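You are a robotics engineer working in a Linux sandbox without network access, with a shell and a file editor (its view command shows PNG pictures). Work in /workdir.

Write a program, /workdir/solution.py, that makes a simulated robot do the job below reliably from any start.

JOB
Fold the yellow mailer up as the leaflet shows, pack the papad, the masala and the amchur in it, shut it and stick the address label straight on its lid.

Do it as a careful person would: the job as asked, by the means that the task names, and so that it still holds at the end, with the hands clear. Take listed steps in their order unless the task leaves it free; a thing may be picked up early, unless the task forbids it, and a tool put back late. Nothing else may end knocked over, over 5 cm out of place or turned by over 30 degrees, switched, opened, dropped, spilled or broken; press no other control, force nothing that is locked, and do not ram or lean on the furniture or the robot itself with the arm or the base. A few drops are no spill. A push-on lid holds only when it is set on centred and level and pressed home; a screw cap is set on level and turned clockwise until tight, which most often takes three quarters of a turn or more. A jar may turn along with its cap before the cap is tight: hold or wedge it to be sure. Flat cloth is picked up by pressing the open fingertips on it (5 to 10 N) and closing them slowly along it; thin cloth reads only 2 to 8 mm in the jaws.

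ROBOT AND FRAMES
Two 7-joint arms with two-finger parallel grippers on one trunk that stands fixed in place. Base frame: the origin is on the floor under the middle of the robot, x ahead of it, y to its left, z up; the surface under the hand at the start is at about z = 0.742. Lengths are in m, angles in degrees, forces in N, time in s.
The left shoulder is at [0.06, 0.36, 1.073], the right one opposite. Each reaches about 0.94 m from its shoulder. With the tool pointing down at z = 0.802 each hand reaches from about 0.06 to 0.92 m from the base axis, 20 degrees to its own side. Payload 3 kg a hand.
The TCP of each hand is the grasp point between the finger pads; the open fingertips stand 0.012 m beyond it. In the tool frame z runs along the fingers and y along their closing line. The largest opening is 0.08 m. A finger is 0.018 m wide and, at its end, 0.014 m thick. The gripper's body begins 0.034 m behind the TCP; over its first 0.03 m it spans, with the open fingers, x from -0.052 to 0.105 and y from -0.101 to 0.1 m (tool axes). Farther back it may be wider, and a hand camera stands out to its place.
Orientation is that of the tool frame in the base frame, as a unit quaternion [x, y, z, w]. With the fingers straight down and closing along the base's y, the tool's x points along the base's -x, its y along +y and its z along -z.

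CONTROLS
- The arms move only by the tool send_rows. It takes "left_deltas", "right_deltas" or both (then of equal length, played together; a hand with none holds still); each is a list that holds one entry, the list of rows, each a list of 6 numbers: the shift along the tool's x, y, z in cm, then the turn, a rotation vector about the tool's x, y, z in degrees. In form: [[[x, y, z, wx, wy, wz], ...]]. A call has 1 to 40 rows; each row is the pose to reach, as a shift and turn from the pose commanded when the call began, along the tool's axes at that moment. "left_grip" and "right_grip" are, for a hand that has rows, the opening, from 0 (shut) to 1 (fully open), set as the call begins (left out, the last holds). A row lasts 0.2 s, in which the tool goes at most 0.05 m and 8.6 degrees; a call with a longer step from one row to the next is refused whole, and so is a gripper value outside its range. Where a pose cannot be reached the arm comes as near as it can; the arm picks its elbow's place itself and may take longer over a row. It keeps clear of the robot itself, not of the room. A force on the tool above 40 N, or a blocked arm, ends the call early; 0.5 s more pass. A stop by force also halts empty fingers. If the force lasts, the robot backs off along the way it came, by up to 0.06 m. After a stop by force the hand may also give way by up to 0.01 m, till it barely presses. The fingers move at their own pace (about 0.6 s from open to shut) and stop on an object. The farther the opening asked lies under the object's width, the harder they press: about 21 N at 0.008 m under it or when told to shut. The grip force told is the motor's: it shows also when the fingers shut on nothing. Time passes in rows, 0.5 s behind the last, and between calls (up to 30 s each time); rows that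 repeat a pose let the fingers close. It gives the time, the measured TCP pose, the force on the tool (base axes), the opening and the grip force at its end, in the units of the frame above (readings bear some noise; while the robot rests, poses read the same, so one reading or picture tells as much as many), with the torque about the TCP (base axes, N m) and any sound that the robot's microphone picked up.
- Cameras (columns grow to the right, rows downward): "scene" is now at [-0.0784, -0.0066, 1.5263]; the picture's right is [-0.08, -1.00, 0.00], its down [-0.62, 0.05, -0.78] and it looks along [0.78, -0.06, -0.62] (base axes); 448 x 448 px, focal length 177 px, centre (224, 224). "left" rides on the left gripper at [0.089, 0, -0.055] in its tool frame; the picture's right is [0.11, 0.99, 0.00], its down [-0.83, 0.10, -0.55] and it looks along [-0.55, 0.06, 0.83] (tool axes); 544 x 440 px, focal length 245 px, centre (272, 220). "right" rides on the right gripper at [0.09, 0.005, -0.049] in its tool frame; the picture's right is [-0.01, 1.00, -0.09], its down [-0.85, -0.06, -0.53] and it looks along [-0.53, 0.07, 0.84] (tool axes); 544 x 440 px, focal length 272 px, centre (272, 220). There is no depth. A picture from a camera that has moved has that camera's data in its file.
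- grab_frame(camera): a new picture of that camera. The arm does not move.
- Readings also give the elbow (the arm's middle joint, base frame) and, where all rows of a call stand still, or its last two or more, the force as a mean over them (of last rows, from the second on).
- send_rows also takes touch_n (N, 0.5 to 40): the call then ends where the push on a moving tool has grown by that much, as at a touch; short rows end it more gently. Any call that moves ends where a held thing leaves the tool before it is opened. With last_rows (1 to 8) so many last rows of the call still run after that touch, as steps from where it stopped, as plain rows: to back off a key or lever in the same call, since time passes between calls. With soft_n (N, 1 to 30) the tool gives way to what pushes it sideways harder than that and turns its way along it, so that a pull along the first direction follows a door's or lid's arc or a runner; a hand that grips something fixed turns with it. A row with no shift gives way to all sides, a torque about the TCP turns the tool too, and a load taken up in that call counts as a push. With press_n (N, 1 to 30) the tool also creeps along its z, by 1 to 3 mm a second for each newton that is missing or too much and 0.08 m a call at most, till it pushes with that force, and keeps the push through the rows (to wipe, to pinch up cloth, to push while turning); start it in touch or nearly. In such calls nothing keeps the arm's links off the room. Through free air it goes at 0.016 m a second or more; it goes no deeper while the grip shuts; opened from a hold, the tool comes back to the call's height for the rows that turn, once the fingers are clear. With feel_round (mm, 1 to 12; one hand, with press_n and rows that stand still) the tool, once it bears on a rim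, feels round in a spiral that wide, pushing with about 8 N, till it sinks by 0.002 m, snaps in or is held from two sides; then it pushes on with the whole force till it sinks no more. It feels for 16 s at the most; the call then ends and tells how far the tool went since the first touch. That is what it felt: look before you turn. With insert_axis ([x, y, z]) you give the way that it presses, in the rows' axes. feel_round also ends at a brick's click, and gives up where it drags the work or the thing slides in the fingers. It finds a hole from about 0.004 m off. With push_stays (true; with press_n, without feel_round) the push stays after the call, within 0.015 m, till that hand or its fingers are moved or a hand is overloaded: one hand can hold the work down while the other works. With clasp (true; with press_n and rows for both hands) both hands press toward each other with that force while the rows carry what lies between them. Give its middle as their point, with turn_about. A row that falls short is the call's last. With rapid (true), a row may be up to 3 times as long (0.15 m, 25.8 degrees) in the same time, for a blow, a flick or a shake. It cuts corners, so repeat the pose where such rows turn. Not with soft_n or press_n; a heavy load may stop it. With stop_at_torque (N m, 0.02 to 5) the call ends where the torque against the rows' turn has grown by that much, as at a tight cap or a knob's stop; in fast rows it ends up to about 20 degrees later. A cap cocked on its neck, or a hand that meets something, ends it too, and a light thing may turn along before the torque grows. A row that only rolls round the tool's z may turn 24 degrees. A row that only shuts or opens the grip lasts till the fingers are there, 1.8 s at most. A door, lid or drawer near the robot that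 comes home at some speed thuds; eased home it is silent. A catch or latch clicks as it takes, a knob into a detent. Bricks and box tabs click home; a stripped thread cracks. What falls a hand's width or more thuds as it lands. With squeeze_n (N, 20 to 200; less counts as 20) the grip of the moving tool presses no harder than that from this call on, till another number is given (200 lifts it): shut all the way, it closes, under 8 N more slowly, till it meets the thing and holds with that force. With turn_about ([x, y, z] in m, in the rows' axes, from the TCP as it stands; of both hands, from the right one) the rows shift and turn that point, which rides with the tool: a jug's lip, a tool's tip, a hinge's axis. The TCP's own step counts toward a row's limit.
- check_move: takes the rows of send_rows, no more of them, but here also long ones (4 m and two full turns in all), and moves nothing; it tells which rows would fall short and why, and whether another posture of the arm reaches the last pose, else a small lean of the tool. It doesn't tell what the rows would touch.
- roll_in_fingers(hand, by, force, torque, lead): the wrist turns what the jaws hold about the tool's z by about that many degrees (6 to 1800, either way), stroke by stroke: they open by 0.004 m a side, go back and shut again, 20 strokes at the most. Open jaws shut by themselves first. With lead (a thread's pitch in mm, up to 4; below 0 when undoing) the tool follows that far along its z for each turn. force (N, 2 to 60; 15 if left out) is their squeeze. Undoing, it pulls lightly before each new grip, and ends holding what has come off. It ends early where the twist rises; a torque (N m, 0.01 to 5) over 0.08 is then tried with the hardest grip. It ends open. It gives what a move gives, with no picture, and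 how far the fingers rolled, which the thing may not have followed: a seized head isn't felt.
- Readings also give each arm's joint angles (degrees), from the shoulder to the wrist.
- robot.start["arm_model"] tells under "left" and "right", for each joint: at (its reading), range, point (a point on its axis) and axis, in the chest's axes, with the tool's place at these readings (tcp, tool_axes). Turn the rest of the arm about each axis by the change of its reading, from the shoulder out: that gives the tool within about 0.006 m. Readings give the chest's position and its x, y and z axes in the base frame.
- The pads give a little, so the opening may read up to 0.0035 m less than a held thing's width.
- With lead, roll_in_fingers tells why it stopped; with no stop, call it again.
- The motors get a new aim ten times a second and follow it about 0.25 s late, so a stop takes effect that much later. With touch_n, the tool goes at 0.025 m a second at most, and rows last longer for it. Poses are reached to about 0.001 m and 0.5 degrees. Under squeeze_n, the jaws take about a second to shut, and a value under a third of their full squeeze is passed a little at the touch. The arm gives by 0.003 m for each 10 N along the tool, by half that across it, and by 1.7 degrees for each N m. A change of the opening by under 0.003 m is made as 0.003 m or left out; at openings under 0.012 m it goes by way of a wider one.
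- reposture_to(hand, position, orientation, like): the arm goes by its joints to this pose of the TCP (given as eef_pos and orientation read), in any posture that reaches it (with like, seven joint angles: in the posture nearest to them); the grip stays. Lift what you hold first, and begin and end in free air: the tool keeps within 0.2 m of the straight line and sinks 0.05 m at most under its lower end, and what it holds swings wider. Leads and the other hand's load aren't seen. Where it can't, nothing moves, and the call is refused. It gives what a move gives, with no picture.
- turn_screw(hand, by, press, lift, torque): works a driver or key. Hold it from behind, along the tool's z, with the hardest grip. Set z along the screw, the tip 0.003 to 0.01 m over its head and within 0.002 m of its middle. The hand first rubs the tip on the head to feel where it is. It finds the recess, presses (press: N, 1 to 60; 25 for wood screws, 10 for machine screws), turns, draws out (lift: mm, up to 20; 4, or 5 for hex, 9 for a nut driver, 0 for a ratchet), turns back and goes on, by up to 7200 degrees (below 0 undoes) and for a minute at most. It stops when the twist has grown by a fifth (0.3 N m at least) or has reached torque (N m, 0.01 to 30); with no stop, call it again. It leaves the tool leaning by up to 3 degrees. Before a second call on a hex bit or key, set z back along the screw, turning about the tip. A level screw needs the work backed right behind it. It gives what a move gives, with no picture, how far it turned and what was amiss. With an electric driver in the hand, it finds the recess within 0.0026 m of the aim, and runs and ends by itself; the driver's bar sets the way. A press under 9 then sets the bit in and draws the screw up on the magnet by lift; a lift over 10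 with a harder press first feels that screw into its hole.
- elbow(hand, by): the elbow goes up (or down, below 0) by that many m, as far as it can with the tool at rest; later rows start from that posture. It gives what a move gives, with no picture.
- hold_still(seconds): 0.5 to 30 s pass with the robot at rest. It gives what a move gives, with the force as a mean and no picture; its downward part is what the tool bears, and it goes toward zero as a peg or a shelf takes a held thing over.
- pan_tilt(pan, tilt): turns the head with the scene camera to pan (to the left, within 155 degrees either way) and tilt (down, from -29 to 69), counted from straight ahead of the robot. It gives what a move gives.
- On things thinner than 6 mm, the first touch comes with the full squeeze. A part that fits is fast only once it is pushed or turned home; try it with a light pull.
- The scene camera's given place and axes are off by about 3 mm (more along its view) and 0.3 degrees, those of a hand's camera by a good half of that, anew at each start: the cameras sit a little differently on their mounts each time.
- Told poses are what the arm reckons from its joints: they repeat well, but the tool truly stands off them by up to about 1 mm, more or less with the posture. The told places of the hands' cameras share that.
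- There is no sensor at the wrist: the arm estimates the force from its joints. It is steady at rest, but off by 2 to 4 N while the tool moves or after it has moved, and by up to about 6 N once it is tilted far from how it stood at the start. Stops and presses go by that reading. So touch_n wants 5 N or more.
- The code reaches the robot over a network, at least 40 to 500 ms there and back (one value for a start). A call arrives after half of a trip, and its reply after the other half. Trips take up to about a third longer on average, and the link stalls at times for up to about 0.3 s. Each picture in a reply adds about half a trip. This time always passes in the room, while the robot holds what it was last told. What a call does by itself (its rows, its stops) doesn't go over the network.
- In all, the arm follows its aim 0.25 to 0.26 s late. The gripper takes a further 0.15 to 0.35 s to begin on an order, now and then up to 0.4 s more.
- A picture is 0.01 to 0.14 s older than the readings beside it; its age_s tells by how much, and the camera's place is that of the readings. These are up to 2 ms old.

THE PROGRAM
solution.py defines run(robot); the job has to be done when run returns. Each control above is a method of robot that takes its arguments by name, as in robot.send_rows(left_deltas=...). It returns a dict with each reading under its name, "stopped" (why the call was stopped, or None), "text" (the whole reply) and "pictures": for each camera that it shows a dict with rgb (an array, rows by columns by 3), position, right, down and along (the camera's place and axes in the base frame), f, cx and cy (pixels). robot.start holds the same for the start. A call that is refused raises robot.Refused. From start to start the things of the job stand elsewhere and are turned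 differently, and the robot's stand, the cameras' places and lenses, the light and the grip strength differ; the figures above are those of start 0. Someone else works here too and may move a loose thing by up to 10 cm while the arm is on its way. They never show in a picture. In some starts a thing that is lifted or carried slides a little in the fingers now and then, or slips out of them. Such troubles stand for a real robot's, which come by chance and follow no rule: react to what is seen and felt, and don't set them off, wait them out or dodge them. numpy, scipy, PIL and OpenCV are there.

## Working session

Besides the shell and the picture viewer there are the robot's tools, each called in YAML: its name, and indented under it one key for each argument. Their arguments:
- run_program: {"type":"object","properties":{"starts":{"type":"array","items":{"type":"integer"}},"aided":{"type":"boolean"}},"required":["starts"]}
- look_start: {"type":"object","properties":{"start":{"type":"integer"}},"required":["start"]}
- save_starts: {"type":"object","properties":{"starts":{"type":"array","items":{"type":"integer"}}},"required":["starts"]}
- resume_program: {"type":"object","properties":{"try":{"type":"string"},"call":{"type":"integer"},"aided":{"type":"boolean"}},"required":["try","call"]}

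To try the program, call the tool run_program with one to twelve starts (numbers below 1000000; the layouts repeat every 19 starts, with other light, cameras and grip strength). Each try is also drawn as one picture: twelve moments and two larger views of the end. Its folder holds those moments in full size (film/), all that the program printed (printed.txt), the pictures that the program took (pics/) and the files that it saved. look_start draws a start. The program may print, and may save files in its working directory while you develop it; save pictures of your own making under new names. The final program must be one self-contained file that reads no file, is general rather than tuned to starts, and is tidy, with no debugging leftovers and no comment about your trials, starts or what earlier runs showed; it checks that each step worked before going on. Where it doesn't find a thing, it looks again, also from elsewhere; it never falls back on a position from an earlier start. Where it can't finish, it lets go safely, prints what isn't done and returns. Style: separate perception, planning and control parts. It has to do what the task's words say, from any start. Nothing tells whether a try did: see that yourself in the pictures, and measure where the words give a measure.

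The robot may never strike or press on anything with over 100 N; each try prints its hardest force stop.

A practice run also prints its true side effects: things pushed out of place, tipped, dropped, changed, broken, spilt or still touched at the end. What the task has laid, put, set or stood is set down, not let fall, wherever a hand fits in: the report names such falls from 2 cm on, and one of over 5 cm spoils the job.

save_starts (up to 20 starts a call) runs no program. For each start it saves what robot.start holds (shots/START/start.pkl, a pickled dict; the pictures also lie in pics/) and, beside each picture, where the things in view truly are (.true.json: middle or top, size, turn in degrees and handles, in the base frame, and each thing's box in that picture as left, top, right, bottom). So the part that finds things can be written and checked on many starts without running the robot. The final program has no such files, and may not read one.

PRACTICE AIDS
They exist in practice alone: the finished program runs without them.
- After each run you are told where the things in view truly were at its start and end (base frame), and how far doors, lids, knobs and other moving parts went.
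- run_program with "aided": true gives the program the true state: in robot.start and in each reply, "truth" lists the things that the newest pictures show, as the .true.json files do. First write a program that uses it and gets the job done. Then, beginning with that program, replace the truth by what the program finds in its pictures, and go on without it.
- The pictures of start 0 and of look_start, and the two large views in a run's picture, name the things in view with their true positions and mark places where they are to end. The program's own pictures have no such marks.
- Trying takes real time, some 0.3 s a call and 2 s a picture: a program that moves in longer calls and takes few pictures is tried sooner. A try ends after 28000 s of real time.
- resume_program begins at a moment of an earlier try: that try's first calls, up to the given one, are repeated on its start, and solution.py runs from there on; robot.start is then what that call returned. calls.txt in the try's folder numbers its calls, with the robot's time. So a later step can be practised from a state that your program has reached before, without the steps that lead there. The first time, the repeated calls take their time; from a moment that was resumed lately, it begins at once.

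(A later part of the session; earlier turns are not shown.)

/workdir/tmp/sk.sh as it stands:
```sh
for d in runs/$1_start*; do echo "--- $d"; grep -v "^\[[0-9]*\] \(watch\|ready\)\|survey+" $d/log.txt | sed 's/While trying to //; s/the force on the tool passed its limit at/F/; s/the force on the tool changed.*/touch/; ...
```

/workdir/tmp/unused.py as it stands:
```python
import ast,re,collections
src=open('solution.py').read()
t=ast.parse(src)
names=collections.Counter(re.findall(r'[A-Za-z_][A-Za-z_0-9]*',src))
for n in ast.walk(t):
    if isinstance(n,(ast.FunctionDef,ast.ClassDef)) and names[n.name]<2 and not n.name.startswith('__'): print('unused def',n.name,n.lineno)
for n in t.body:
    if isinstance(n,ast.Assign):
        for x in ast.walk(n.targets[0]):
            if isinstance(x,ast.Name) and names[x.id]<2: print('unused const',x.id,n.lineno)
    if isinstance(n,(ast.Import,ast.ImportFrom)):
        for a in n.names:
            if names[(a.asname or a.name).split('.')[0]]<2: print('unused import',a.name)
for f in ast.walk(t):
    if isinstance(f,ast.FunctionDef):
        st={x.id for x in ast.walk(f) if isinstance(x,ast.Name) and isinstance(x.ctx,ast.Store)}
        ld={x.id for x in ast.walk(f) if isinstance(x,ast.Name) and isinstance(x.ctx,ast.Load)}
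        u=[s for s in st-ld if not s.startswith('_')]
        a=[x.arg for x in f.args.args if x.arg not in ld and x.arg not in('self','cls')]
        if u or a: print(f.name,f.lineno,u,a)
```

```bash
cd /workdir && bash tmp/sk.sh 109 | head -90; cat src/[a-z]_*.py > solution.py; python3 -m py_compile solution.py; python3 tmp/unused.py; OMP_NUM_THREADS=1 timeout 500 python3 dev/dry2.py 13 2>&1 | tail -5
```

```text
--- runs/109_start155
== stack papad on amchur 0.008 @ 26
   papad [0.617 0.367 0.766] yaw27.0 tilt0 | amchur [0.612 0.359 0.747] yaw177.0 tilt0
  OK @ 69
== stack amchur on masala 0.013 @ 69
   amchur [0.628 0.445 0.767] yaw-171.0 tilt0 | masala [0.639 0.458 0.747] yaw0.0 tilt0
  OK @ 110
== stack masala on papad 0.026 @ 110
   masala [0.458 0.446 0.762] yaw54.0 tilt24 | papad [0.458 0.415 0.747] yaw4.0 tilt0
[140] STOP ['free_carton+8', 'measure_carton+2'] in row 5 (left hand): touch
[142] STOP ['free_carton+10', 'measure_carton+2'] in row 2 (left hand): F 55 
!! unstack: the masala is no longer there
[162] STOP ['free_carton+8', 'measure_carton+2'] in row 5 (left hand): touch
[177] STOP ['take+6', 'park+2'] in row 3 (left hand): touch
!! unstack: met something beside the masala
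[188] STOP ['free_carton+8', 'measure_carton+2'] in row 4 (left hand): touch
[190] STOP ['free_carton+10', 'measure_carton+2'] in row 4 (left hand): touch
[203] STOP ['take+6', 'park+2'] in row 3 (left hand): touch
!! unstack: met something beside the masala
[214] STOP ['free_carton+8', 'measure_carton+2'] in row 5 (left hand): touch
  OK @ 234
== stack papad on masala 0.034 @ 234
   papad [0.634 0.422 0.761] yaw40.0 tilt20 | masala [0.639 0.458 0.747] yaw0.0 tilt0
[264] STOP ['free_carton+8', 'measure_carton+2'] in row 5 (left hand): touch
  OK @ 286
--- runs/109_start156
== stack papad on amchur 0.008 @ 26
   papad [0.476 0.296 0.766] yaw-64.0 tilt0 | amchur [0.477 0.308 0.747] yaw34.0 tilt0
  OK @ 69
== stack amchur on masala 0.013 @ 69
   amchur [0.65  0.21  0.768] yaw-123.0 tilt0 | masala [0.659 0.22  0.747] yaw-43.0 tilt0
[100] STOP ['free_carton+8', 'measure_carton+2'] in row 4 (left hand): touch
[102] STOP ['free_carton+10', 'measure_carton+2'] in row 6 (left hand): F 46 
  OK @ 121
== stack masala on papad 0.026 @ 121
   masala [0.627 0.332 0.757] yaw-85.0 tilt90 | papad [0.578 0.319 0.745] yaw-80.0 tilt0
[153] STOP ['free_carton+8', 'measure_carton+2'] in row 4 (left hand): touch
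!! unstack: the masala is not to be seen
!! unstack: the masala is not to be seen
!! unstack: the masala is not to be seen
!! unstack: the masala is not to be seen
!! unstack: the masala is not to be seen
FAILED unstack masala [0.627 0.331 0.757] yaw-85.0 tilt90 | papad [0.578 0.319 0.745] yaw-80.0 tilt0
--- runs/109_start162
== stack papad on amchur 0.008 @ 26
   papad [0.663 0.169 0.76 ] yaw135.0 tilt0 | amchur [0.669 0.17  0.741] yaw61.0 tilt0
  OK @ 69
== stack amchur on masala 0.013 @ 69
   amchur [0.534 0.141 0.761] yaw67.0 tilt0 | masala [0.515 0.133 0.741] yaw-119.0 tilt0
[99] STOP ['free_carton+8', 'measure_carton+2'] in row 4 (left hand): touch
  OK @ 121
== stack masala on papad 0.026 @ 121
   masala [0.571 0.091 0.754] yaw-42.0 tilt20 | papad [0.603 0.09  0.739] yaw74.0 tilt0
[153] STOP ['free_carton+8', 'measure_carton+2'] in row 5 (left hand): touch
[168] STOP ['take+6', 'park+2'] in row 3 (left hand): touch
!! unstack: met something beside the masala
  OK @ 198
== stack papad on masala 0.034 @ 198
   papad [0.59  0.14  0.751] yaw164.0 tilt15 | masala [0.549 0.173 0.741] yaw-120.0 tilt0
  OK @ 241
unused def run 2306
blank_edge 458 [] ['view']
any_edge 510 [] ['view']
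label_edge 651 [] ['view']
                                  ~~~~~~~~~~~~~~~~~~~^^^^^^^^^^^^
  File "/workdir/src/f_job.py", line 249, in measure_carton
    carton = confirm_carton(views, (guess, on_another(guess, self.views[0])))
                                                             ~~~~~~~~~~^^^
IndexError: list index out of range
```

```bash
cd /workdir && cat dev/dry2.py | head -70; grep -n "def on_another" -B2 -A32 src/c_room.py
```

```text
"""dry run of the new code: dry2.py starts..."""
exec(open('/workdir/dev/lib.py').read())
for f in sorted(glob.glob('/workdir/src/[ef]_*.py')): exec(compile(open(f).read(),f,'exec'))
import kin
def slab_gap(slabs,P):
    out={}
    for k,(o,half) in slabs.items():
        n=unit(half); e=np.roll(o,-1,0)-o; w=unit(np.cross(e,n)); side=((P[:,None]-o)*w).sum(-1).max(1)
        out[k]=np.hypot(np.maximum(side,0),np.maximum(np.abs((P-o[0])@n)-0.0015,0)).min()
    return out
class Fake:
    class Refused(Exception): pass
    def __init__(s,n):
        s.start=start(n); s.j={h:np.array(s.start[h+'_joint angles']) for h in HANDS}
        s.p={h:(np.array(s.start[h+'_eef_pos']),Rotation.from_quat(s.start[h+'_orientation']).as_matrix()) for h in HANDS}
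        s.w={h:0.08 for h in HANDS}; s.n=s.t=0; s.bad={}
    def reply(s):
        r={'stopped':None,'time':s.t,'heard':'click','chest position':s.start['chest position']}
        for h in HANDS: r.update({h+'_eef_pos':s.p[h][0],h+'_orientation':Rotation.from_matrix(s.p[h][1]).as_quat(),h+'_force':[0,0,25],h+'_gripper_width':s.w[h],h+'_joint angles':s.j[h]})
        return r
    def hold_still(s,seconds): s.t+=seconds; return s.reply()
    def pan_tilt(s,**k): return s.reply()
    def grab_frame(s,camera): return s.start
    def reposture_to(s,hand,position,orientation,like):
        s.p[hand]=np.array(position),Rotation.from_quat(orientation).as_matrix(); s.j[hand]=np.array(like); return s.reply()
    def note(s,k,v):
        f=sys._getframe(2); w=[]
        while f.f_code.co_name!='attempt' and f.f_back: w.append(f); f=f.f_back
        f=w[-1]; d=s.bad.setdefault(f'{f.f_code.co_name}+{f.f_lineno-f.f_code.co_firstlineno}',{}); d[k]=min(d.get(k,999),round(v))
    def send_rows(s,**a):
        s.n+=1; hs=[h for h in HANDS if h+'_deltas' in a]; p0=dict(s.p); N=len(a[hs[0]+'_deltas'][0]); s.t+=N*0.2+0.8; job=s.job
        for h in hs: s.w[h]=0.04 if a.get('squeeze_n')==20 else a.get(h+'_grip',s.w[h]/0.08)*0.08
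        slabs={k:v for k,v in job.box.slabs().items() if v[0][:,2].max()>job.box.z+0.02}
        for i in range(N):
            for h in hs:
                row=np.array(a[h+'_deltas'][0][i]); p,R=p0[h]; s.p[h]=(p+R@row[:3]/100,R@Rotation.from_rotvec(np.radians(row[3:])).as_matrix())
                j,e=kin.ik(h,s.j[h],*s.p[h],it=30)
                if e>0.002: s.note(h[0]+' REACH',-e*1000)
                else: s.j[h]=j
                rg=np.array(kin.AM[h]['range']); m=np.minimum(s.j[h]-rg[:,0],rg[:,1]-s.j[h])
                if m.min()<3: s.note(f'{h[0]} j{m.argmin()+1}',m.min())
            if i%2==0 or i==N-1:
                parts={h:kin.parts(h,s.j[h],s.w[h]) for h in HANDS}
                if np.linalg.norm(s.p['left'][0]-s.p['right'][0])<0.4:
                    d=kin.pairs(parts['left'],parts['right']); k=min(d,key=d.get)
                    if d[k]<0.012: s.note('-'.join(k),d[k]*1000)
                for h in hs:
                    B=hand_balls(pose_of(*s.p[h],0),s.w[h]); g=room_gap(job.room,B)
                    if g<0.005: s.note(h[0]+' room',g*1000)
                    for name,(P,r) in (parts[h].items() if os.environ.get('CARD') else ()):
                        if name=='fing' and (a[h+'_deltas'][0][i]==a[h+'_deltas'][0][i-1] or np.linalg.norm(np.subtract(a[h+'_deltas'][0][i],a[h+'_deltas'][0][max(i-1,0)])[:3])<2.0) or name[:2] in('l5','l6'): continue
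                        for k,g in slab_gap(slabs,P).items():
                            if g-r<(0.008 if name=='fing' else 0.002): s.note(f'{h[0]} {name}/{k}',(g-r)*1000)
        f=sys._getframe(1); w=[]
        while f.f_code.co_name!='attempt' and f.f_back: w.append(f); f=f.f_back
        if os.environ.get('J') and os.environ['J'] in w[-1].f_code.co_name: print(*[f'{f.f_code.co_name}+{f.f_lineno-f.f_code.co_firstlineno}' for f in w[-2:]],*[h[0]+str(s.j[h].round().astype(int).tolist()) for h in hs])
        return s.reply()
class Dry(Job):
    def attempt(s,title,step,worked=None,tries=3):
        step()
        if worked: worked()
    def packed(s,name): s.watch()
    def survey(s):
        n=s.n; s.box=Mailer(**pickle.load(open('/workdir/tmp/cal.pkl','rb'))[n][0]); tb,lf,fd,s.label=[Block(**b) for b in pickle.load(open('/workdir/tmp/room.pkl','rb'))[n]]; s.room=Room(tb,lf,fd)
        s.cartons={k:tblock(truth(n)[k]) for k in CARTONS}; c=s.box.origin
        s.arms.move({h:np.array([min(c[0],0.6),c[1]-SIGN[h]*0.35,c[2]+0.26,0,15,0]) for h in HANDS})
    def track(s,**e): s.box=s.box.but(**e); s.views=[s.arms.look('left')]; return s.box
    def find_carton(s,name,hand): p=carton_watch_pose(s.cartons[name].origin,hand,0,0.14); q=raised_clear(p,s.room,s.tall); s.go(hand,q,JAWS); (q[2]>p[2]) and print('raised',name,round(q[2]-p[2],2)); c=plan_clearing(s.cartons[name],hand,s.room,s.others(name),s.tall); c and print('clear',name,stands(s.box),c[1]); return s.cartons[name]
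    def feel_edge(s,hand,f): s.go(hand,f(0)); return 0
exec(open('/workdir/dev/dry_stubs.py').read())
150-
151-
152:def on_another(carton, view):
153-    """The carton that looks the same in this view, but lies on top of another one."""
154-    sight = carton.origin + carton.height * UP - view.eye
155-    share = 1 + CARTON_HEIGHT / sight[2]
156-    x, y, _ = view.eye + share * sight
157-    return carton.but(x=x, y=y, z=carton.z + CARTON_HEIGHT, length=share * carton.length, width=share * carton.width)
158-
159-
160-def confirm_carton(views, guesses):
161-    """The carton on which the newest view and an earlier one agree, or None."""
162-    *earlier, newest = views
163-    fits = [fit_carton([view, newest], guess) for view in earlier for guess in guesses]
164-    carton, fit = max(fits, key=lambda found: found[1], default=(None, 0))
165-    return carton if fit > 0.5 and fit_carton([newest], carton)[1] > 0.35 else None
166-
167-
168-def find_cartons(views, table, obstacles=(), middle=None, reach=0.16, floor=0.):
169-    """Cartons that lie flat, on the whole table or round a place: name -> Block.
170-
171-    At the rim of an obstacle, whose print may look like a carton, they have to be seen more clearly.
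172-    """
173-    cell = 0.002
174-    if middle is None:
175-        grid = plane_grid(table.corners().min(0)[:2], table.corners().max(0)[:2], cell)
176-    else:
177-        grid = plane_grid(middle[:2] - reach, middle[:2] + reach, cell)
178-    points = lift(grid, table.z + floor + CARTON_HEIGHT)
179-    white, seen = mosaic(views, points, whiteness)
180-    yaws, ridges = range(0, 180, 10), []
181-    for yaw in yaws:
182-        strip, *sides = (patch_mean(white, seen, cell, yaw, (0, v), (0.07, 0.011)) for v in (0, -0.014, 0.014))
183-        ridges.append(np.min([(strip[0] - mean) * share for mean, share in sides], 0) * strip[1])
184-    ridge = np.max(ridges, 0) * (table.gap(grid) < 0)
```

```bash
cd /workdir && cat src/[a-z]_*.py > solution.py && python3 -m py_compile solution.py && cp solution.py tmp/solution_110.py && rm -rf src_bak_110 && cp -r src src_bak_110 && wc -l solution.py
```

```text
2318 solution.py
```

run_program:
  starts: [168,170,171,172,173,174,175,176,177,178,179,180]

```text
start 168: the program ran to its end; ended at 1040 s after 551 calls; force stops 0; side effects: none; picture: runs/110_start168/film.png
truly, at the start (base frame, m): yellow mailer middle [0.62, 0.015, 0.743], turned -120.0 degrees; papad middle [0.605, 0.407, 0.75], turned 152.0 degrees; yellow mailer inside top [0.624, 0.012, 0.745], turned -120.0 degrees; masala middle [0.72, 0.282, 0.751], turned 67.0 degrees; amchur middle [0.557, 0.223, 0.752], turned 109.0 degrees; address label middle [0.732, -0.323, 0.817], turned -100.0 degrees; yellow mailer left front ear middle [0.6, 0.146, 0.743], turned to -0.0 degrees (shut 90.0, open 0.0); yellow mailer right inner wall middle [0.532, -0.136, 0.743], turned to -0.0 degrees (shut 90.0, open 0.0); yellow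 mailer right wall top middle [0.548, -0.109, 0.743], turned to -0.0 degrees (shut 90.0, open 0.0); yellow mailer right back ear middle [0.641, -0.116, 0.743], turned to 0.0 degrees (shut 90.0, open 0.0); yellow mailer right outer wall middle [0.564, -0.081, 0.743], turned to -0.0 degrees (shut 90.0, open 0.0); yellow mailer left inner wall middle [0.709, 0.166, 0.743], turned to -0.0 degrees (shut 90.0, open 0.0); yellow mailer left wall top middle [0.693, 0.138, 0.743], turned to -0.0 degrees (shut 90.0, open 0.0); yellow mailer right lid wing middle [0.72, -0.15, 0.743], turned to 0.0 degrees (shut 90.0, open 0.0); yellow mailer left outer wall middle [0.676, 0.111, 0.743], turned to -0.0 degrees (shut 90.0, open 0.0); yellow mailer right front ear middle [0.496, -0.032, 0.743], turned to -0.0 degrees (shut 90.0, open 0.0)
truly, at the end (base frame, m): address label middle [0.595, 0.054, 0.801], turned -79.0 degrees; yellow mailer left wall top middle [0.574, 0.15, 0.802], turned to 78.8 degrees (shut 90.0, open 0.0); yellow mailer right wall top middle [0.604, -0.005, 0.801], turned to 94.7 degrees (shut 90.0, open 0.0); yellow mailer left outer wall middle [0.574, 0.153, 0.772], turned to 89.6 degrees (shut 90.0, open 0.0); yellow mailer left lid wing middle [0.577, 0.141, 0.778], turned to 92.2 degrees (shut 90.0, open 0.0); yellow mailer right lid wing middle [0.603, 0.004, 0.778], turned to 91.8 degrees (shut 90.0, open 0.0); yellow mailer right outer wall middle [0.604, -0.008, 0.772], turned to 89.5 degrees (shut 90.0, open 0.0); yellow mailer left inner wall middle [0.575, 0.146, 0.774], turned to 100.4 degrees (shut 90.0, open 0.0); yellow mailer right inner wall middle [0.603, -0.001, 0.772], turned to 84.6 degrees (shut 90.0, open 0.0); yellow mailer lid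 middle [0.59, 0.072, 0.799], turned to 91.5 degrees (shut 90.0, open 0.0); yellow mailer front wall middle [0.534, 0.062, 0.772], turned to 89.4 degrees (shut 90.0, open 0.0); yellow mailer tuck flap middle [0.537, 0.062, 0.771], turned to 88.0 degrees (shut 90.0, open 0.0); yellow mailer back wall middle [0.643, 0.083, 0.772], turned to 90.9 degrees (shut 90.0, open 0.0); label feeder middle [0.777, -0.33, 0.779], turned -100.0 degrees; mailer leaflet middle [0.993, -0.057, 0.874], turned -90.0 degrees
truly, parts that move: yellow mailer left front ear turns from 90 (shut) to 0 (open) degrees: -0 at the start, -11.9 to 138.7 on the way, 89.5 at the end; yellow mailer right inner wall turns from 90 (shut) to 0 (open) degrees: -0 at the start, -0 to 109.5 on the way, 84.6 at the end; yellow mailer right wall top turns from 90 (shut) to 0 (open) degrees: -0 at the start, -0.2 to 94.7 on the way, 94.7 at the end; yellow mailer right back ear turns from 90 (shut) to 0 (open) degrees: 0 at the start, -6.2 to 137.4 on the way, 89.5 at the end; yellow mailer right outer wall turns from 90 (shut) to 0 (open) degrees: -0 at the start, -0.7 to 90.4 on the way, 89.5 at the end; yellow mailer left inner wall turns from 90 (shut) to 0 (open) degrees: -0 at the start, -0 to 130.4 on the way, 100.4 at the end; yellow mailer left wall top turns from 90 (shut) to 0 (open) degrees: -0 at the start, -0.1 to 80.3 on the way, 78.8 at the end; yellow mailer right lid wing turns from 90 (shut) to 0 (open) degrees: 0 at the start, 0 to 155.8 on the way, 91.8 at the end
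The mailer is folded, packed, shut and labelled.

start 170: the program ran to its end; ended at 1257 s after 579 calls; force stops 0; side effects: none; picture: runs/110_start170/film.png
truly, at the start (base frame, m): yellow mailer middle [0.598, -0.146, 0.749], turned -167.0 degrees; papad middle [0.704, 0.206, 0.756], turned -25.0 degrees; yellow mailer inside top [0.599, -0.15, 0.751], turned -167.0 degrees; masala middle [0.504, 0.01, 0.757], turned 159.0 degrees; amchur middle [0.587, 0.18, 0.758], turned 114.0 degrees; address label middle [0.419, -0.544, 0.823], turned -79.0 degrees; yellow mailer right lid wing middle [0.546, -0.32, 0.749], turned to 0.0 degrees (shut 90.0, open 0.0); yellow mailer right back ear middle [0.517, -0.245, 0.749], turned to 0.0 degrees (shut 90.0, open 0.0); yellow mailer lid middle [0.634, -0.3, 0.749], turned to -0.0 degrees (shut 90.0, open 0.0); yellow mailer tuck flap middle [0.651, -0.372, 0.749], turned to -0.0 degrees (shut 90.0, open 0.0); yellow mailer front wall middle [0.58, -0.068, 0.749], turned to 0.0 degrees (shut 90.0, open 0.0); label feeder middle [0.464, -0.536, 0.785], turned -79.0 degrees; yellow mailer back wall middle [0.616, -0.223, 0.749], turned to -0.0 degrees (shut 90.0, open 0.0); yellow mailer right wall top middle [0.462, -0.177, 0.749], turned to -0.0 degrees (shut 90.0, open 0.0); yellow mailer right front ear middle [0.481, -0.092, 0.749], turned to -0.0 degrees (shut 90.0, open 0.0); yellow mailer right outer wall middle [0.492, -0.17, 0.749], turned to -0.0 degrees (shut 90.0, open 0.0)
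truly, at the end (base frame, m): address label middle [0.56, -0.051, 0.802], turned -73.0 degrees; yellow mailer left wall top middle [0.533, 0.047, 0.803], turned to 86.4 degrees (shut 90.0, open 0.0); yellow mailer right wall top middle [0.579, -0.104, 0.803], turned to 80.8 degrees (shut 90.0, open 0.0); yellow mailer left lid wing middle [0.537, 0.04, 0.781], turned to 88.8 degrees (shut 90.0, open 0.0); yellow mailer left outer wall middle [0.532, 0.05, 0.776], turned to 89.5 degrees (shut 90.0, open 0.0); yellow mailer right lid wing middle [0.578, -0.096, 0.781], turned to 90.4 degrees (shut 90.0, open 0.0); yellow mailer right outer wall middle [0.58, -0.108, 0.776], turned to 89.5 degrees (shut 90.0, open 0.0); yellow mailer left inner wall middle [0.534, 0.043, 0.777], turned to 92.9 degrees (shut 90.0, open 0.0); yellow mailer right inner wall middle [0.578, -0.101, 0.778], turned to 98.3 degrees (shut 90.0, open 0.0); yellow mailer lid middle [0.557, -0.029, 0.8], turned to 91.5 degrees (shut 90.0, open 0.0); yellow mailer front wall middle [0.505, -0.044, 0.776], turned to 89.4 degrees (shut 90.0, open 0.0); yellow mailer tuck flap middle [0.508, -0.043, 0.775], turned to 88.0 degrees (shut 90.0, open 0.0); yellow mailer back wall middle [0.606, -0.014, 0.776], turned to 91.1 degrees (shut 90.0, open 0.0); mailer leaflet middle [0.902, -0.264, 0.88], turned -106.0 degrees; label feeder middle [0.464, -0.536, 0.785], turned -79.0 degrees
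truly, parts that move: yellow mailer right lid wing turns from 90 (shut) to 0 (open) degrees: 0 at the start, 0 to 152.5 on the way, 90.4 at the end; yellow mailer right back ear turns from 90 (shut) to 0 (open) degrees: 0 at the start, -6.5 to 136.5 on the way, 89.5 at the end; yellow mailer lid turns from 90 (shut) to 0 (open) degrees: -0 at the start, -0 to 91.5 on the way, 91.5 at the end; yellow mailer tuck flap turns from 90 (shut) to 0 (open) degrees: -0 at the start, -0 to 126.1 on the way, 88 at the end; yellow mailer front wall turns from 90 (shut) to 0 (open) degrees: 0 at the start, 0 to 140.5 on the way, 89.4 at the end; yellow mailer back wall turns from 90 (shut) to 0 (open) degrees: -0 at the start, -0 to 91.4 on the way, 91.1 at the end; yellow mailer right wall top turns from 90 (shut) to 0 (open) degrees: -0 at the start, -0.2 to 98.3 on the way, 80.8 at the end; yellow mailer right front ear turns from 90 (shut) to 0 (open) degrees: -0 at the start, -12.1 to 140.4 on the way, 89.5 at the end
While trying to put the masala aside: the masala is no longer there
While trying to take the label: it found no way there; nothing moved
The mailer is folded, packed, shut and labelled.

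start 171: the program ran to its end; ended at 1116 s after 594 calls; force stops 0; side effects: none; picture: runs/110_start171/film.png
truly, at the start (base frame, m): yellow mailer middle [0.52, -0.26, 0.744], turned -100.0 degrees; papad middle [0.598, 0.066, 0.751], turned 90.0 degrees; yellow mailer inside top [0.524, -0.261, 0.745], turned -100.0 degrees; masala middle [0.574, 0.168, 0.752], turned -62.0 degrees; amchur middle [0.802, -0.16, 0.753], turned -111.0 degrees; address label middle [0.692, -0.547, 0.818], turned -119.0 degrees; yellow mailer right wall top middle [0.491, -0.419, 0.744], turned to -0.0 degrees (shut 90.0, open 0.0); yellow mailer right inner wall middle [0.485, -0.452, 0.744], turned to -0.0 degrees (shut 90.0, open 0.0); yellow mailer right back ear middle [0.58, -0.388, 0.744], turned to 0.0 degrees (shut 90.0, open 0.0); yellow mailer right outer wall middle [0.497, -0.384, 0.744], turned to -0.0 degrees (shut 90.0, open 0.0); yellow mailer right lid wing middle [0.665, -0.395, 0.744], turned to 0.0 degrees (shut 90.0, open 0.0); yellow mailer right front ear middle [0.418, -0.358, 0.744], turned to -0.0 degrees (shut 90.0, open 0.0); yellow mailer back wall middle [0.603, -0.276, 0.744], turned to -0.0 degrees (shut 90.0, open 0.0); label feeder middle [0.732, -0.569, 0.78], turned -119.0 degrees; yellow mailer lid middle [0.683, -0.291, 0.744], turned to -0.0 degrees (shut 90.0, open 0.0); yellow mailer front wall middle [0.438, -0.245, 0.744], turned to -0.0 degrees (shut 90.0, open 0.0)
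truly, at the end (base frame, m): address label middle [0.606, -0.133, 0.806], turned -80.0 degrees; yellow mailer right wall top middle [0.615, -0.203, 0.807], turned to 93.5 degrees (shut 90.0, open 0.0); yellow mailer left wall top middle [0.585, -0.022, 0.807], turned to 86.6 degrees (shut 90.0, open 0.0); yellow mailer right lid wing middle [0.615, -0.194, 0.781], turned to 91.7 degrees (shut 90.0, open 0.0); yellow mailer right outer wall middle [0.615, -0.206, 0.776], turned to 89.6 degrees (shut 90.0, open 0.0); yellow mailer right inner wall middle [0.614, -0.199, 0.776], turned to 85.8 degrees (shut 90.0, open 0.0); yellow mailer left lid wing middle [0.587, -0.031, 0.781], turned to 91.4 degrees (shut 90.0, open 0.0); yellow mailer left outer wall middle [0.584, -0.019, 0.776], turned to 89.6 degrees (shut 90.0, open 0.0); yellow mailer left inner wall middle [0.585, -0.026, 0.777], turned to 92.8 degrees (shut 90.0, open 0.0); yellow mailer lid middle [0.6, -0.112, 0.804], turned to 91.5 degrees (shut 90.0, open 0.0); yellow mailer front wall middle [0.548, -0.121, 0.775], turned to 89.4 degrees (shut 90.0, open 0.0); yellow mailer back wall middle [0.651, -0.104, 0.776], turned to 91.0 degrees (shut 90.0, open 0.0); mailer leaflet middle [0.966, -0.34, 0.875], turned -99.0 degrees; label feeder middle [0.732, -0.569, 0.78], turned -119.0 degrees
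truly, parts that move: yellow mailer right wall top turns from 90 (shut) to 0 (open) degrees: -0 at the start, -0.2 to 95.2 on the way, 93.5 at the end; yellow mailer right inner wall turns from 90 (shut) to 0 (open) degrees: -0 at the start, -0 to 130.7 on the way, 85.8 at the end; yellow mailer right back ear turns from 90 (shut) to 0 (open) degrees: 0 at the start, -6.7 to 136.4 on the way, 89.5 at the end; yellow mailer right outer wall turns from 90 (shut) to 0 (open) degrees: -0 at the start, -1.5 to 90.5 on the way, 89.6 at the end; yellow mailer right lid wing turns from 90 (shut) to 0 (open) degrees: 0 at the start, 0 to 155.7 on the way, 91.7 at the end; yellow mailer right front ear turns from 90 (shut) to 0 (open) degrees: -0 at the start, -13.1 to 137 on the way, 89.5 at the end; yellow mailer back wall turns from 90 (shut) to 0 (open) degrees: -0 at the start, -0 to 91.2 on the way, 91 at the end; yellow mailer lid turns from 90 (shut) to 0 (open) degrees: -0 at the start, -0 to 91.5 on the way, 91.5 at the end
The mailer is folded, packed, shut and labelled.

start 172: the program ran to its end; ended at 1063 s after 559 calls; force stops 0; side effects: none; picture: runs/110_start172/film.png
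truly, at the start (base frame, m): yellow mailer middle [0.55, -0.05, 0.743], turned -104.0 degrees; papad middle [0.538, 0.202, 0.75], turned 65.0 degrees; yellow mailer inside top [0.555, -0.051, 0.744], turned -104.0 degrees; masala middle [0.59, 0.313, 0.751], turned -50.0 degrees; amchur middle [0.7, 0.273, 0.751], turned 118.0 degrees; address label middle [0.724, -0.361, 0.817], turned -104.0 degrees; yellow mailer right back ear middle [0.606, -0.176, 0.743], turned to 0.0 degrees (shut 90.0, open 0.0); yellow mailer right inner wall middle [0.504, -0.233, 0.743], turned to -0.0 degrees (shut 90.0, open 0.0); yellow mailer right wall top middle [0.512, -0.2, 0.743], turned to -0.0 degrees (shut 90.0, open 0.0); yellow mailer right outer wall middle [0.521, -0.166, 0.743], turned to -0.0 degrees (shut 90.0, open 0.0); yellow mailer right lid wing middle [0.692, -0.189, 0.743], turned to 0.0 degrees (shut 90.0, open 0.0); label feeder middle [0.768, -0.372, 0.779], turned -104.0 degrees; yellow mailer back wall middle [0.634, -0.071, 0.743], turned to -0.0 degrees (shut 90.0, open 0.0); yellow mailer right front ear middle [0.442, -0.135, 0.743], turned to -0.0 degrees (shut 90.0, open 0.0); yellow mailer left inner wall middle [0.597, 0.133, 0.743], turned to -0.0 degrees (shut 90.0, open 0.0); yellow mailer lid middle [0.716, -0.092, 0.743], turned to -0.0 degrees (shut 90.0, open 0.0)
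truly, at the end (base frame, m): address label middle [0.535, 0.012, 0.805], turned -78.0 degrees; yellow mailer right wall top middle [0.548, -0.051, 0.806], turned to 84.5 degrees (shut 90.0, open 0.0); yellow mailer left wall top middle [0.514, 0.115, 0.806], turned to 83.7 degrees (shut 90.0, open 0.0); yellow mailer right lid wing middle [0.548, -0.042, 0.78], turned to 92.9 degrees (shut 90.0, open 0.0); yellow mailer left lid wing middle [0.517, 0.106, 0.78], turned to 93.4 degrees (shut 90.0, open 0.0); yellow mailer right outer wall middle [0.549, -0.055, 0.775], turned to 89.6 degrees (shut 90.0, open 0.0); yellow mailer left outer wall middle [0.513, 0.118, 0.775], turned to 89.6 degrees (shut 90.0, open 0.0); yellow mailer right inner wall middle [0.548, -0.048, 0.776], turned to 94.8 degrees (shut 90.0, open 0.0); yellow mailer left inner wall middle [0.515, 0.111, 0.776], turned to 95.6 degrees (shut 90.0, open 0.0); yellow mailer lid middle [0.532, 0.032, 0.804], turned to 91.5 degrees (shut 90.0, open 0.0); yellow mailer front wall middle [0.477, 0.021, 0.774], turned to 89.4 degrees (shut 90.0, open 0.0); yellow mailer tuck flap middle [0.48, 0.021, 0.773], turned to 88.1 degrees (shut 90.0, open 0.0); yellow mailer back wall middle [0.584, 0.043, 0.775], turned to 91.0 degrees (shut 90.0, open 0.0); label feeder middle [0.768, -0.372, 0.779], turned -104.0 degrees
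truly, parts that move: yellow mailer right back ear turns from 90 (shut) to 0 (open) degrees: 0 at the start, -6.4 to 137.4 on the way, 89.5 at the end; yellow mailer right inner wall turns from 90 (shut) to 0 (open) degrees: -0 at the start, -0 to 132.5 on the way, 94.8 at the end; yellow mailer right wall top turns from 90 (shut) to 0 (open) degrees: -0 at the start, -0.2 to 84.6 on the way, 84.5 at the end; yellow mailer right outer wall turns from 90 (shut) to 0 (open) degrees: -0 at the start, -1.2 to 90.5 on the way, 89.6 at the end; yellow mailer right lid wing turns from 90 (shut) to 0 (open) degrees: 0 at the start, 0 to 157.4 on the way, 92.9 at the end; yellow mailer back wall turns from 90 (shut) to 0 (open) degrees: -0 at the start, -0 to 91.2 on the way, 91 at the end; yellow mailer right front ear turns from 90 (shut) to 0 (open) degrees: -0 at the start, -11.8 to 139 on the way, 89.5 at the end; yellow mailer left inner wall turns from 90 (shut) to 0 (open) degrees: -0 at the start, -0 to 131.2 on the way, 95.6 at the end
The mailer is folded, packed, shut and labelled.

start 173: the program ran to its end; ended at 1093 s after 605 calls; force stops 0; side effects: none; picture: runs/110_start173/film.png
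truly, at the start (base frame, m): yellow mailer middle [0.556, -0.086, 0.736], turned -105.0 degrees; papad middle [0.75, 0.143, 0.743], turned 168.0 degrees; yellow mailer inside top [0.56, -0.087, 0.737], turned -105.0 degrees; masala middle [0.517, 0.314, 0.745], turned 95.0 degrees; amchur middle [0.418, 0.195, 0.744], turned 73.0 degrees; address label middle [0.656, -0.449, 0.81], turned -117.0 degrees; yellow mailer right inner wall middle [0.509, -0.261, 0.736], turned to 0.0 degrees (shut 90.0, open 0.0); yellow mailer right wall top middle [0.516, -0.233, 0.736], turned to -0.0 degrees (shut 90.0, open 0.0); yellow mailer left inner wall middle [0.603, 0.089, 0.736], turned to 0.0 degrees (shut 90.0, open 0.0); yellow mailer right front ear middle [0.453, -0.176, 0.736], turned to -0.0 degrees (shut 90.0, open 0.0); yellow mailer right outer wall middle [0.524, -0.204, 0.736], turned to -0.0 degrees (shut 90.0, open 0.0); yellow mailer left front ear middle [0.512, 0.044, 0.736], turned to -0.0 degrees (shut 90.0, open 0.0); yellow mailer left wall top middle [0.596, 0.061, 0.736], turned to -0.0 degrees (shut 90.0, open 0.0); yellow mailer left outer wall middle [0.588, 0.032, 0.736], turned to -0.0 degrees (shut 90.0, open 0.0); yellow mailer right back ear middle [0.6, -0.216, 0.736], turned to 0.0 degrees (shut 90.0, open 0.0); yellow mailer front wall middle [0.482, -0.066, 0.736], turned to 0.0 degrees (shut 90.0, open 0.0)
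truly, at the end (base frame, m): address label middle [0.556, -0.064, 0.789], turned -75.0 degrees; yellow mailer left wall top middle [0.523, 0.045, 0.79], turned to 83.0 degrees (shut 90.0, open 0.0); yellow mailer right wall top middle [0.572, -0.132, 0.789], turned to 94.7 degrees (shut 90.0, open 0.0); yellow mailer right lid wing middle [0.571, -0.124, 0.768], turned to 90.1 degrees (shut 90.0, open 0.0); yellow mailer left lid wing middle [0.527, 0.038, 0.768], turned to 89.7 degrees (shut 90.0, open 0.0); yellow mailer right outer wall middle [0.572, -0.136, 0.763], turned to 89.5 degrees (shut 90.0, open 0.0); yellow mailer left outer wall middle [0.523, 0.048, 0.763], turned to 89.5 degrees (shut 90.0, open 0.0); yellow mailer left inner wall middle [0.524, 0.042, 0.764], turned to 96.1 degrees (shut 90.0, open 0.0); yellow mailer right inner wall middle [0.571, -0.129, 0.763], turned to 84.5 degrees (shut 90.0, open 0.0); yellow mailer lid middle [0.548, -0.043, 0.787], turned to 91.5 degrees (shut 90.0, open 0.0); yellow mailer front wall middle [0.498, -0.057, 0.762], turned to 89.4 degrees (shut 90.0, open 0.0); yellow mailer tuck flap middle [0.501, -0.056, 0.762], turned to 88.0 degrees (shut 90.0, open 0.0); yellow mailer back wall middle [0.596, -0.031, 0.763], turned to 91.1 degrees (shut 90.0, open 0.0); label feeder middle [0.696, -0.469, 0.772], turned -117.0 degrees; mailer leaflet middle [0.933, -0.119, 0.867], turned -82.0 degrees
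truly, parts that move: yellow mailer right inner wall turns from 90 (shut) to 0 (open) degrees: 0 at the start, 0 to 104.4 on the way, 84.5 at the end; yellow mailer right wall top turns from 90 (shut) to 0 (open) degrees: -0 at the start, -0.2 to 95 on the way, 94.7 at the end; yellow mailer left inner wall turns from 90 (shut) to 0 (open) degrees: 0 at the start, 0 to 131.1 on the way, 96.1 at the end; yellow mailer right front ear turns from 90 (shut) to 0 (open) degrees: -0 at the start, -10.2 to 138.8 on the way, 89.4 at the end; yellow mailer right outer wall turns from 90 (shut) to 0 (open) degrees: -0 at the start, -1.1 to 90.5 on the way, 89.5 at the end; yellow mailer left front ear turns from 90 (shut) to 0 (open) degrees: -0 at the start, -10.2 to 137.3 on the way, 89.4 at the end; yellow mailer left wall top turns from 90 (shut) to 0 (open) degrees: -0 at the start, -0.1 to 83.3 on the way, 83 at the end; yellow mailer left outer wall turns from 90 (shut) to 0 (open) degrees: -0 at the start, -0 to 90.6 on the way, 89.5 at the end
While trying to put the papad aside: stopped in row 5 (left hand): the held thing left the tool; the commanded pose is now the measured one
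While trying to pack the papad: stopped in row 15 (left hand): the held thing left the tool; the commanded pose is now the measured one
The mailer is folded, packed, shut and labelled.

start 174: the program ran to its end; ended at 1090 s after 565 calls; force stops 3, the hardest at 40 N; side effects: none; picture: runs/110_start174/film.png
truly, at the start (base frame, m): yellow mailer middle [0.543, 0.049, 0.739], turned -89.0 degrees; papad middle [0.458, 0.416, 0.747], turned 4.0 degrees; yellow mailer inside top [0.547, 0.049, 0.74], turned -89.0 degrees; masala middle [0.639, 0.458, 0.747], turned 0.0 degrees; amchur middle [0.612, 0.359, 0.747], turned 178.0 degrees; address label middle [0.703, -0.347, 0.813], turned -51.0 degrees; yellow mailer right inner wall middle [0.546, -0.129, 0.739], turned to -0.0 degrees (shut 90.0, open 0.0); yellow mailer right wall top middle [0.546, -0.098, 0.739], turned to -0.0 degrees (shut 90.0, open 0.0); yellow mailer right back ear middle [0.624, -0.058, 0.739], turned to 0.0 degrees (shut 90.0, open 0.0); yellow mailer right outer wall middle [0.545, -0.067, 0.739], turned to -0.0 degrees (shut 90.0, open 0.0); yellow mailer right lid wing middle [0.705, -0.046, 0.739], turned to 0.0 degrees (shut 90.0, open 0.0); yellow mailer right front ear middle [0.466, -0.06, 0.739], turned to -0.0 degrees (shut 90.0, open 0.0); yellow mailer back wall middle [0.624, 0.05, 0.739], turned to -0.0 degrees (shut 90.0, open 0.0); yellow mailer left inner wall middle [0.54, 0.227, 0.739], turned to -0.0 degrees (shut 90.0, open 0.0); label feeder middle [0.738, -0.319, 0.775], turned -51.0 degrees; yellow mailer lid middle [0.703, 0.052, 0.739], turned to -0.0 degrees (shut 90.0, open 0.0)
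truly, at the end (base frame, m): address label middle [0.521, 0.031, 0.794], turned -84.0 degrees; yellow mailer left wall top middle [0.509, 0.136, 0.795], turned to 80.8 degrees (shut 90.0, open 0.0); yellow mailer right wall top middle [0.527, -0.034, 0.795], turned to 80.9 degrees (shut 90.0, open 0.0); yellow mailer left lid wing middle [0.511, 0.128, 0.772], turned to 91.3 degrees (shut 90.0, open 0.0); yellow mailer right lid wing middle [0.527, -0.025, 0.772], turned to 91.1 degrees (shut 90.0, open 0.0); yellow mailer left outer wall middle [0.508, 0.139, 0.767], turned to 89.6 degrees (shut 90.0, open 0.0); yellow mailer right outer wall middle [0.528, -0.037, 0.767], turned to 89.6 degrees (shut 90.0, open 0.0); yellow mailer left inner wall middle [0.509, 0.132, 0.769], turned to 98.3 degrees (shut 90.0, open 0.0); yellow mailer right inner wall middle [0.527, -0.03, 0.769], turned to 98.3 degrees (shut 90.0, open 0.0); yellow mailer lid middle [0.518, 0.051, 0.792], turned to 91.5 degrees (shut 90.0, open 0.0); yellow mailer front wall middle [0.465, 0.045, 0.766], turned to 89.4 degrees (shut 90.0, open 0.0); yellow mailer tuck flap middle [0.468, 0.046, 0.766], turned to 88.0 degrees (shut 90.0, open 0.0); yellow mailer back wall middle [0.57, 0.057, 0.767], turned to 91.1 degrees (shut 90.0, open 0.0); label feeder middle [0.738, -0.319, 0.775], turned -51.0 degrees
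truly, parts that move: yellow mailer right inner wall turns from 90 (shut) to 0 (open) degrees: -0 at the start, -0 to 136.5 on the way, 98.3 at the end; yellow mailer right wall top turns from 90 (shut) to 0 (open) degrees: -0 at the start, -0.2 to 81.3 on the way, 80.9 at the end; yellow mailer right back ear turns from 90 (shut) to 0 (open) degrees: 0 at the start, -6.7 to 137.3 on the way, 89.5 at the end; yellow mailer right outer wall turns from 90 (shut) to 0 (open) degrees: -0 at the start, -1.1 to 90.6 on the way, 89.6 at the end; yellow mailer right lid wing turns from 90 (shut) to 0 (open) degrees: 0 at the start, 0 to 153.9 on the way, 91.1 at the end; yellow mailer right front ear turns from 90 (shut) to 0 (open) degrees: -0 at the start, -10 to 139.7 on the way, 89.5 at the end; yellow mailer back wall turns from 90 (shut) to 0 (open) degrees: -0 at the start, -0 to 91.4 on the way, 91.1 at the end; yellow mailer left inner wall turns from 90 (shut) to 0 (open) degrees: -0 at the start, -0 to 130.3 on the way, 98.3 at the end
While trying to pack the masala: stopped in row 11 (left hand): the held thing left the tool; the commanded pose is now the measured one
The mailer is folded, packed, shut and labelled.

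start 175: the program ran to its end; ended at 1246 s after 615 calls; force stops 0; side effects: none; picture: runs/110_start175/film.png
truly, at the start (base frame, m): yellow mailer middle [0.449, -0.037, 0.738], turned -79.0 degrees; papad middle [0.577, 0.329, 0.745], turned -80.0 degrees; yellow mailer inside top [0.454, -0.036, 0.739], turned -79.0 degrees; masala middle [0.659, 0.22, 0.747], turned -43.0 degrees; amchur middle [0.477, 0.308, 0.747], turned 34.0 degrees; address label middle [0.526, -0.348, 0.812], turned -70.0 degrees; yellow mailer right back ear middle [0.555, -0.135, 0.738], turned to 0.0 degrees (shut 90.0, open 0.0); yellow mailer right wall top middle [0.481, -0.198, 0.738], turned to -0.0 degrees (shut 90.0, open 0.0); yellow mailer right outer wall middle [0.474, -0.163, 0.738], turned to -0.0 degrees (shut 90.0, open 0.0); label feeder middle [0.569, -0.333, 0.774], turned -70.0 degrees; yellow mailer right inner wall middle [0.487, -0.232, 0.738], turned to -0.0 degrees (shut 90.0, open 0.0); yellow mailer right lid wing middle [0.639, -0.111, 0.738], turned to 0.0 degrees (shut 90.0, open 0.0); yellow mailer back wall middle [0.534, -0.02, 0.738], turned to -0.0 degrees (shut 90.0, open 0.0); yellow mailer right front ear middle [0.389, -0.168, 0.738], turned to -0.0 degrees (shut 90.0, open 0.0); yellow mailer lid middle [0.617, -0.004, 0.738], turned to -0.0 degrees (shut 90.0, open 0.0); yellow mailer front wall middle [0.365, -0.053, 0.738], turned to -0.0 degrees (shut 90.0, open 0.0)
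truly, at the end (base frame, m): address label middle [0.591, 0.079, 0.802], turned -70.0 degrees; yellow mailer right wall top middle [0.61, 0.012, 0.802], turned to 86.7 degrees (shut 90.0, open 0.0); yellow mailer left wall top middle [0.547, 0.188, 0.802], turned to 81.0 degrees (shut 90.0, open 0.0); yellow mailer right lid wing middle [0.608, 0.021, 0.776], turned to 91.7 degrees (shut 90.0, open 0.0); yellow mailer right outer wall middle [0.612, 0.009, 0.77], turned to 89.6 degrees (shut 90.0, open 0.0); yellow mailer left lid wing middle [0.551, 0.18, 0.776], turned to 92.1 degrees (shut 90.0, open 0.0); yellow mailer right inner wall middle [0.609, 0.016, 0.771], turned to 92.7 degrees (shut 90.0, open 0.0); yellow mailer left outer wall middle [0.546, 0.192, 0.77], turned to 89.6 degrees (shut 90.0, open 0.0); yellow mailer left inner wall middle [0.548, 0.185, 0.772], turned to 98.2 degrees (shut 90.0, open 0.0); yellow mailer lid middle [0.579, 0.101, 0.799], turned to 91.5 degrees (shut 90.0, open 0.0); yellow mailer front wall middle [0.527, 0.082, 0.769], turned to 89.4 degrees (shut 90.0, open 0.0); yellow mailer tuck flap middle [0.53, 0.083, 0.769], turned to 88.1 degrees (shut 90.0, open 0.0); yellow mailer back wall middle [0.629, 0.119, 0.77], turned to 91.0 degrees (shut 90.0, open 0.0); label feeder middle [0.569, -0.333, 0.774], turned -70.0 degrees; mailer leaflet middle [0.874, 0.097, 0.869], turned -74.0 degrees
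truly, parts that move: yellow mailer right back ear turns from 90 (shut) to 0 (open) degrees: 0 at the start, -6.7 to 136.1 on the way, 89.5 at the end; yellow mailer right wall top turns from 90 (shut) to 0 (open) degrees: -0 at the start, -0.1 to 86.8 on the way, 86.7 at the end; yellow mailer right outer wall turns from 90 (shut) to 0 (open) degrees: -0 at the start, -1.5 to 90.5 on the way, 89.6 at the end; yellow mailer right inner wall turns from 90 (shut) to 0 (open) degrees: -0 at the start, -0 to 124.7 on the way, 92.7 at the end; yellow mailer right lid wing turns from 90 (shut) to 0 (open) degrees: 0 at the start, 0 to 155.8 on the way, 91.7 at the end; yellow mailer back wall turns from 90 (shut) to 0 (open) degrees: -0 at the start, -0 to 91.2 on the way, 91 at the end; yellow mailer right front ear turns from 90 (shut) to 0 (open) degrees: -0 at the start, -11.9 to 140.5 on the way, 89.5 at the end; yellow mailer lid turns from 90 (shut) to 0 (open) degrees: -0 at the start, -0 to 91.5 on the way, 91.5 at the end
While trying to pack the masala: stopped in row 14 (left hand): the held thing left the tool; the commanded pose is now the measured one
The mailer is folded, packed, shut and labelled.

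start 176: the program ran to its end; ended at 1126 s after 582 calls; force stops 0; side effects: none; picture: runs/110_start176/film.png
truly, at the start (base frame, m): yellow mailer middle [0.464, -0.139, 0.745], turned -114.0 degrees; papad middle [0.498, 0.193, 0.752], turned -143.0 degrees; yellow mailer inside top [0.468, -0.141, 0.747], turned -114.0 degrees; masala middle [0.576, 0.148, 0.753], turned -70.0 degrees; amchur middle [0.711, 0.032, 0.754], turned 131.0 degrees; address label middle [0.599, -0.498, 0.819], turned -63.0 degrees; yellow mailer left inner wall middle [0.541, 0.034, 0.745], turned to -0.0 degrees (shut 90.0, open 0.0); yellow mailer left wall top middle [0.529, 0.006, 0.745], turned to -0.0 degrees (shut 90.0, open 0.0); yellow mailer left outer wall middle [0.516, -0.024, 0.745], turned to -0.0 degrees (shut 90.0, open 0.0); yellow mailer left back ear middle [0.587, -0.065, 0.745], turned to 0.0 degrees (shut 90.0, open 0.0); yellow mailer right back ear middle [0.491, -0.28, 0.745], turned to 0.0 degrees (shut 90.0, open 0.0); yellow mailer back wall middle [0.54, -0.173, 0.745], turned to -0.0 degrees (shut 90.0, open 0.0); yellow mailer right lid wing middle [0.571, -0.304, 0.745], turned to 0.0 degrees (shut 90.0, open 0.0); yellow mailer right outer wall middle [0.413, -0.255, 0.745], turned to -0.0 degrees (shut 90.0, open 0.0); yellow mailer right wall top middle [0.399, -0.284, 0.745], turned to 0.0 degrees (shut 90.0, open 0.0); yellow mailer lid middle [0.615, -0.206, 0.745], turned to -0.0 degrees (shut 90.0, open 0.0)
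truly, at the end (base frame, m): address label middle [0.546, -0.037, 0.803], turned -78.0 degrees; yellow mailer right wall top middle [0.562, -0.108, 0.804], turned to 82.8 degrees (shut 90.0, open 0.0); yellow mailer left wall top middle [0.521, 0.076, 0.804], turned to 78.3 degrees (shut 90.0, open 0.0); yellow mailer right lid wing middle [0.561, -0.099, 0.78], turned to 92.6 degrees (shut 90.0, open 0.0); yellow mailer right outer wall middle [0.562, -0.111, 0.774], turned to 89.6 degrees (shut 90.0, open 0.0); yellow mailer right inner wall middle [0.561, -0.104, 0.776], turned to 96.4 degrees (shut 90.0, open 0.0); yellow mailer left lid wing middle [0.524, 0.068, 0.78], turned to 92.5 degrees (shut 90.0, open 0.0); yellow mailer left outer wall middle [0.52, 0.08, 0.774], turned to 89.6 degrees (shut 90.0, open 0.0); yellow mailer left inner wall middle [0.521, 0.073, 0.776], turned to 100.9 degrees (shut 90.0, open 0.0); yellow mailer lid middle [0.542, -0.016, 0.801], turned to 91.5 degrees (shut 90.0, open 0.0); yellow mailer front wall middle [0.488, -0.028, 0.774], turned to 89.4 degrees (shut 90.0, open 0.0); yellow mailer tuck flap middle [0.491, -0.027, 0.773], turned to 88.0 degrees (shut 90.0, open 0.0); yellow mailer back wall middle [0.594, -0.004, 0.774], turned to 91.0 degrees (shut 90.0, open 0.0); mailer leaflet middle [0.912, -0.196, 0.877], turned -99.0 degrees; label feeder middle [0.64, -0.477, 0.781], turned -63.0 degrees
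truly, parts that move: yellow mailer left inner wall turns from 90 (shut) to 0 (open) degrees: -0 at the start, -0 to 129.2 on the way, 100.9 at the end; yellow mailer left wall top turns from 90 (shut) to 0 (open) degrees: -0 at the start, -0.2 to 80.2 on the way, 78.3 at the end; yellow mailer left outer wall turns from 90 (shut) to 0 (open) degrees: -0 at the start, -0 to 90.5 on the way, 89.6 at the end; yellow mailer left back ear turns from 90 (shut) to 0 (open) degrees: 0 at the start, -6.7 to 136.8 on the way, 89.5 at the end; yellow mailer right back ear turns from 90 (shut) to 0 (open) degrees: 0 at the start, -6.7 to 135.3 on the way, 89.5 at the end; yellow mailer back wall turns from 90 (shut) to 0 (open) degrees: -0 at the start, -0 to 91.3 on the way, 91 at the end; yellow mailer right lid wing turns from 90 (shut) to 0 (open) degrees: 0 at the start, 0 to 156.5 on the way, 92.6 at the end; yellow mailer right outer wall turns from 90 (shut) to 0 (open) degrees: -0 at the start, -1.4 to 90.5 on the way, 89.6 at the end
The mailer is folded, packed, shut and labelled.

start 177: the program ran to its end; ended at 1215 s after 558 calls; force stops 0; side effects: none; picture: runs/110_start177/film.png
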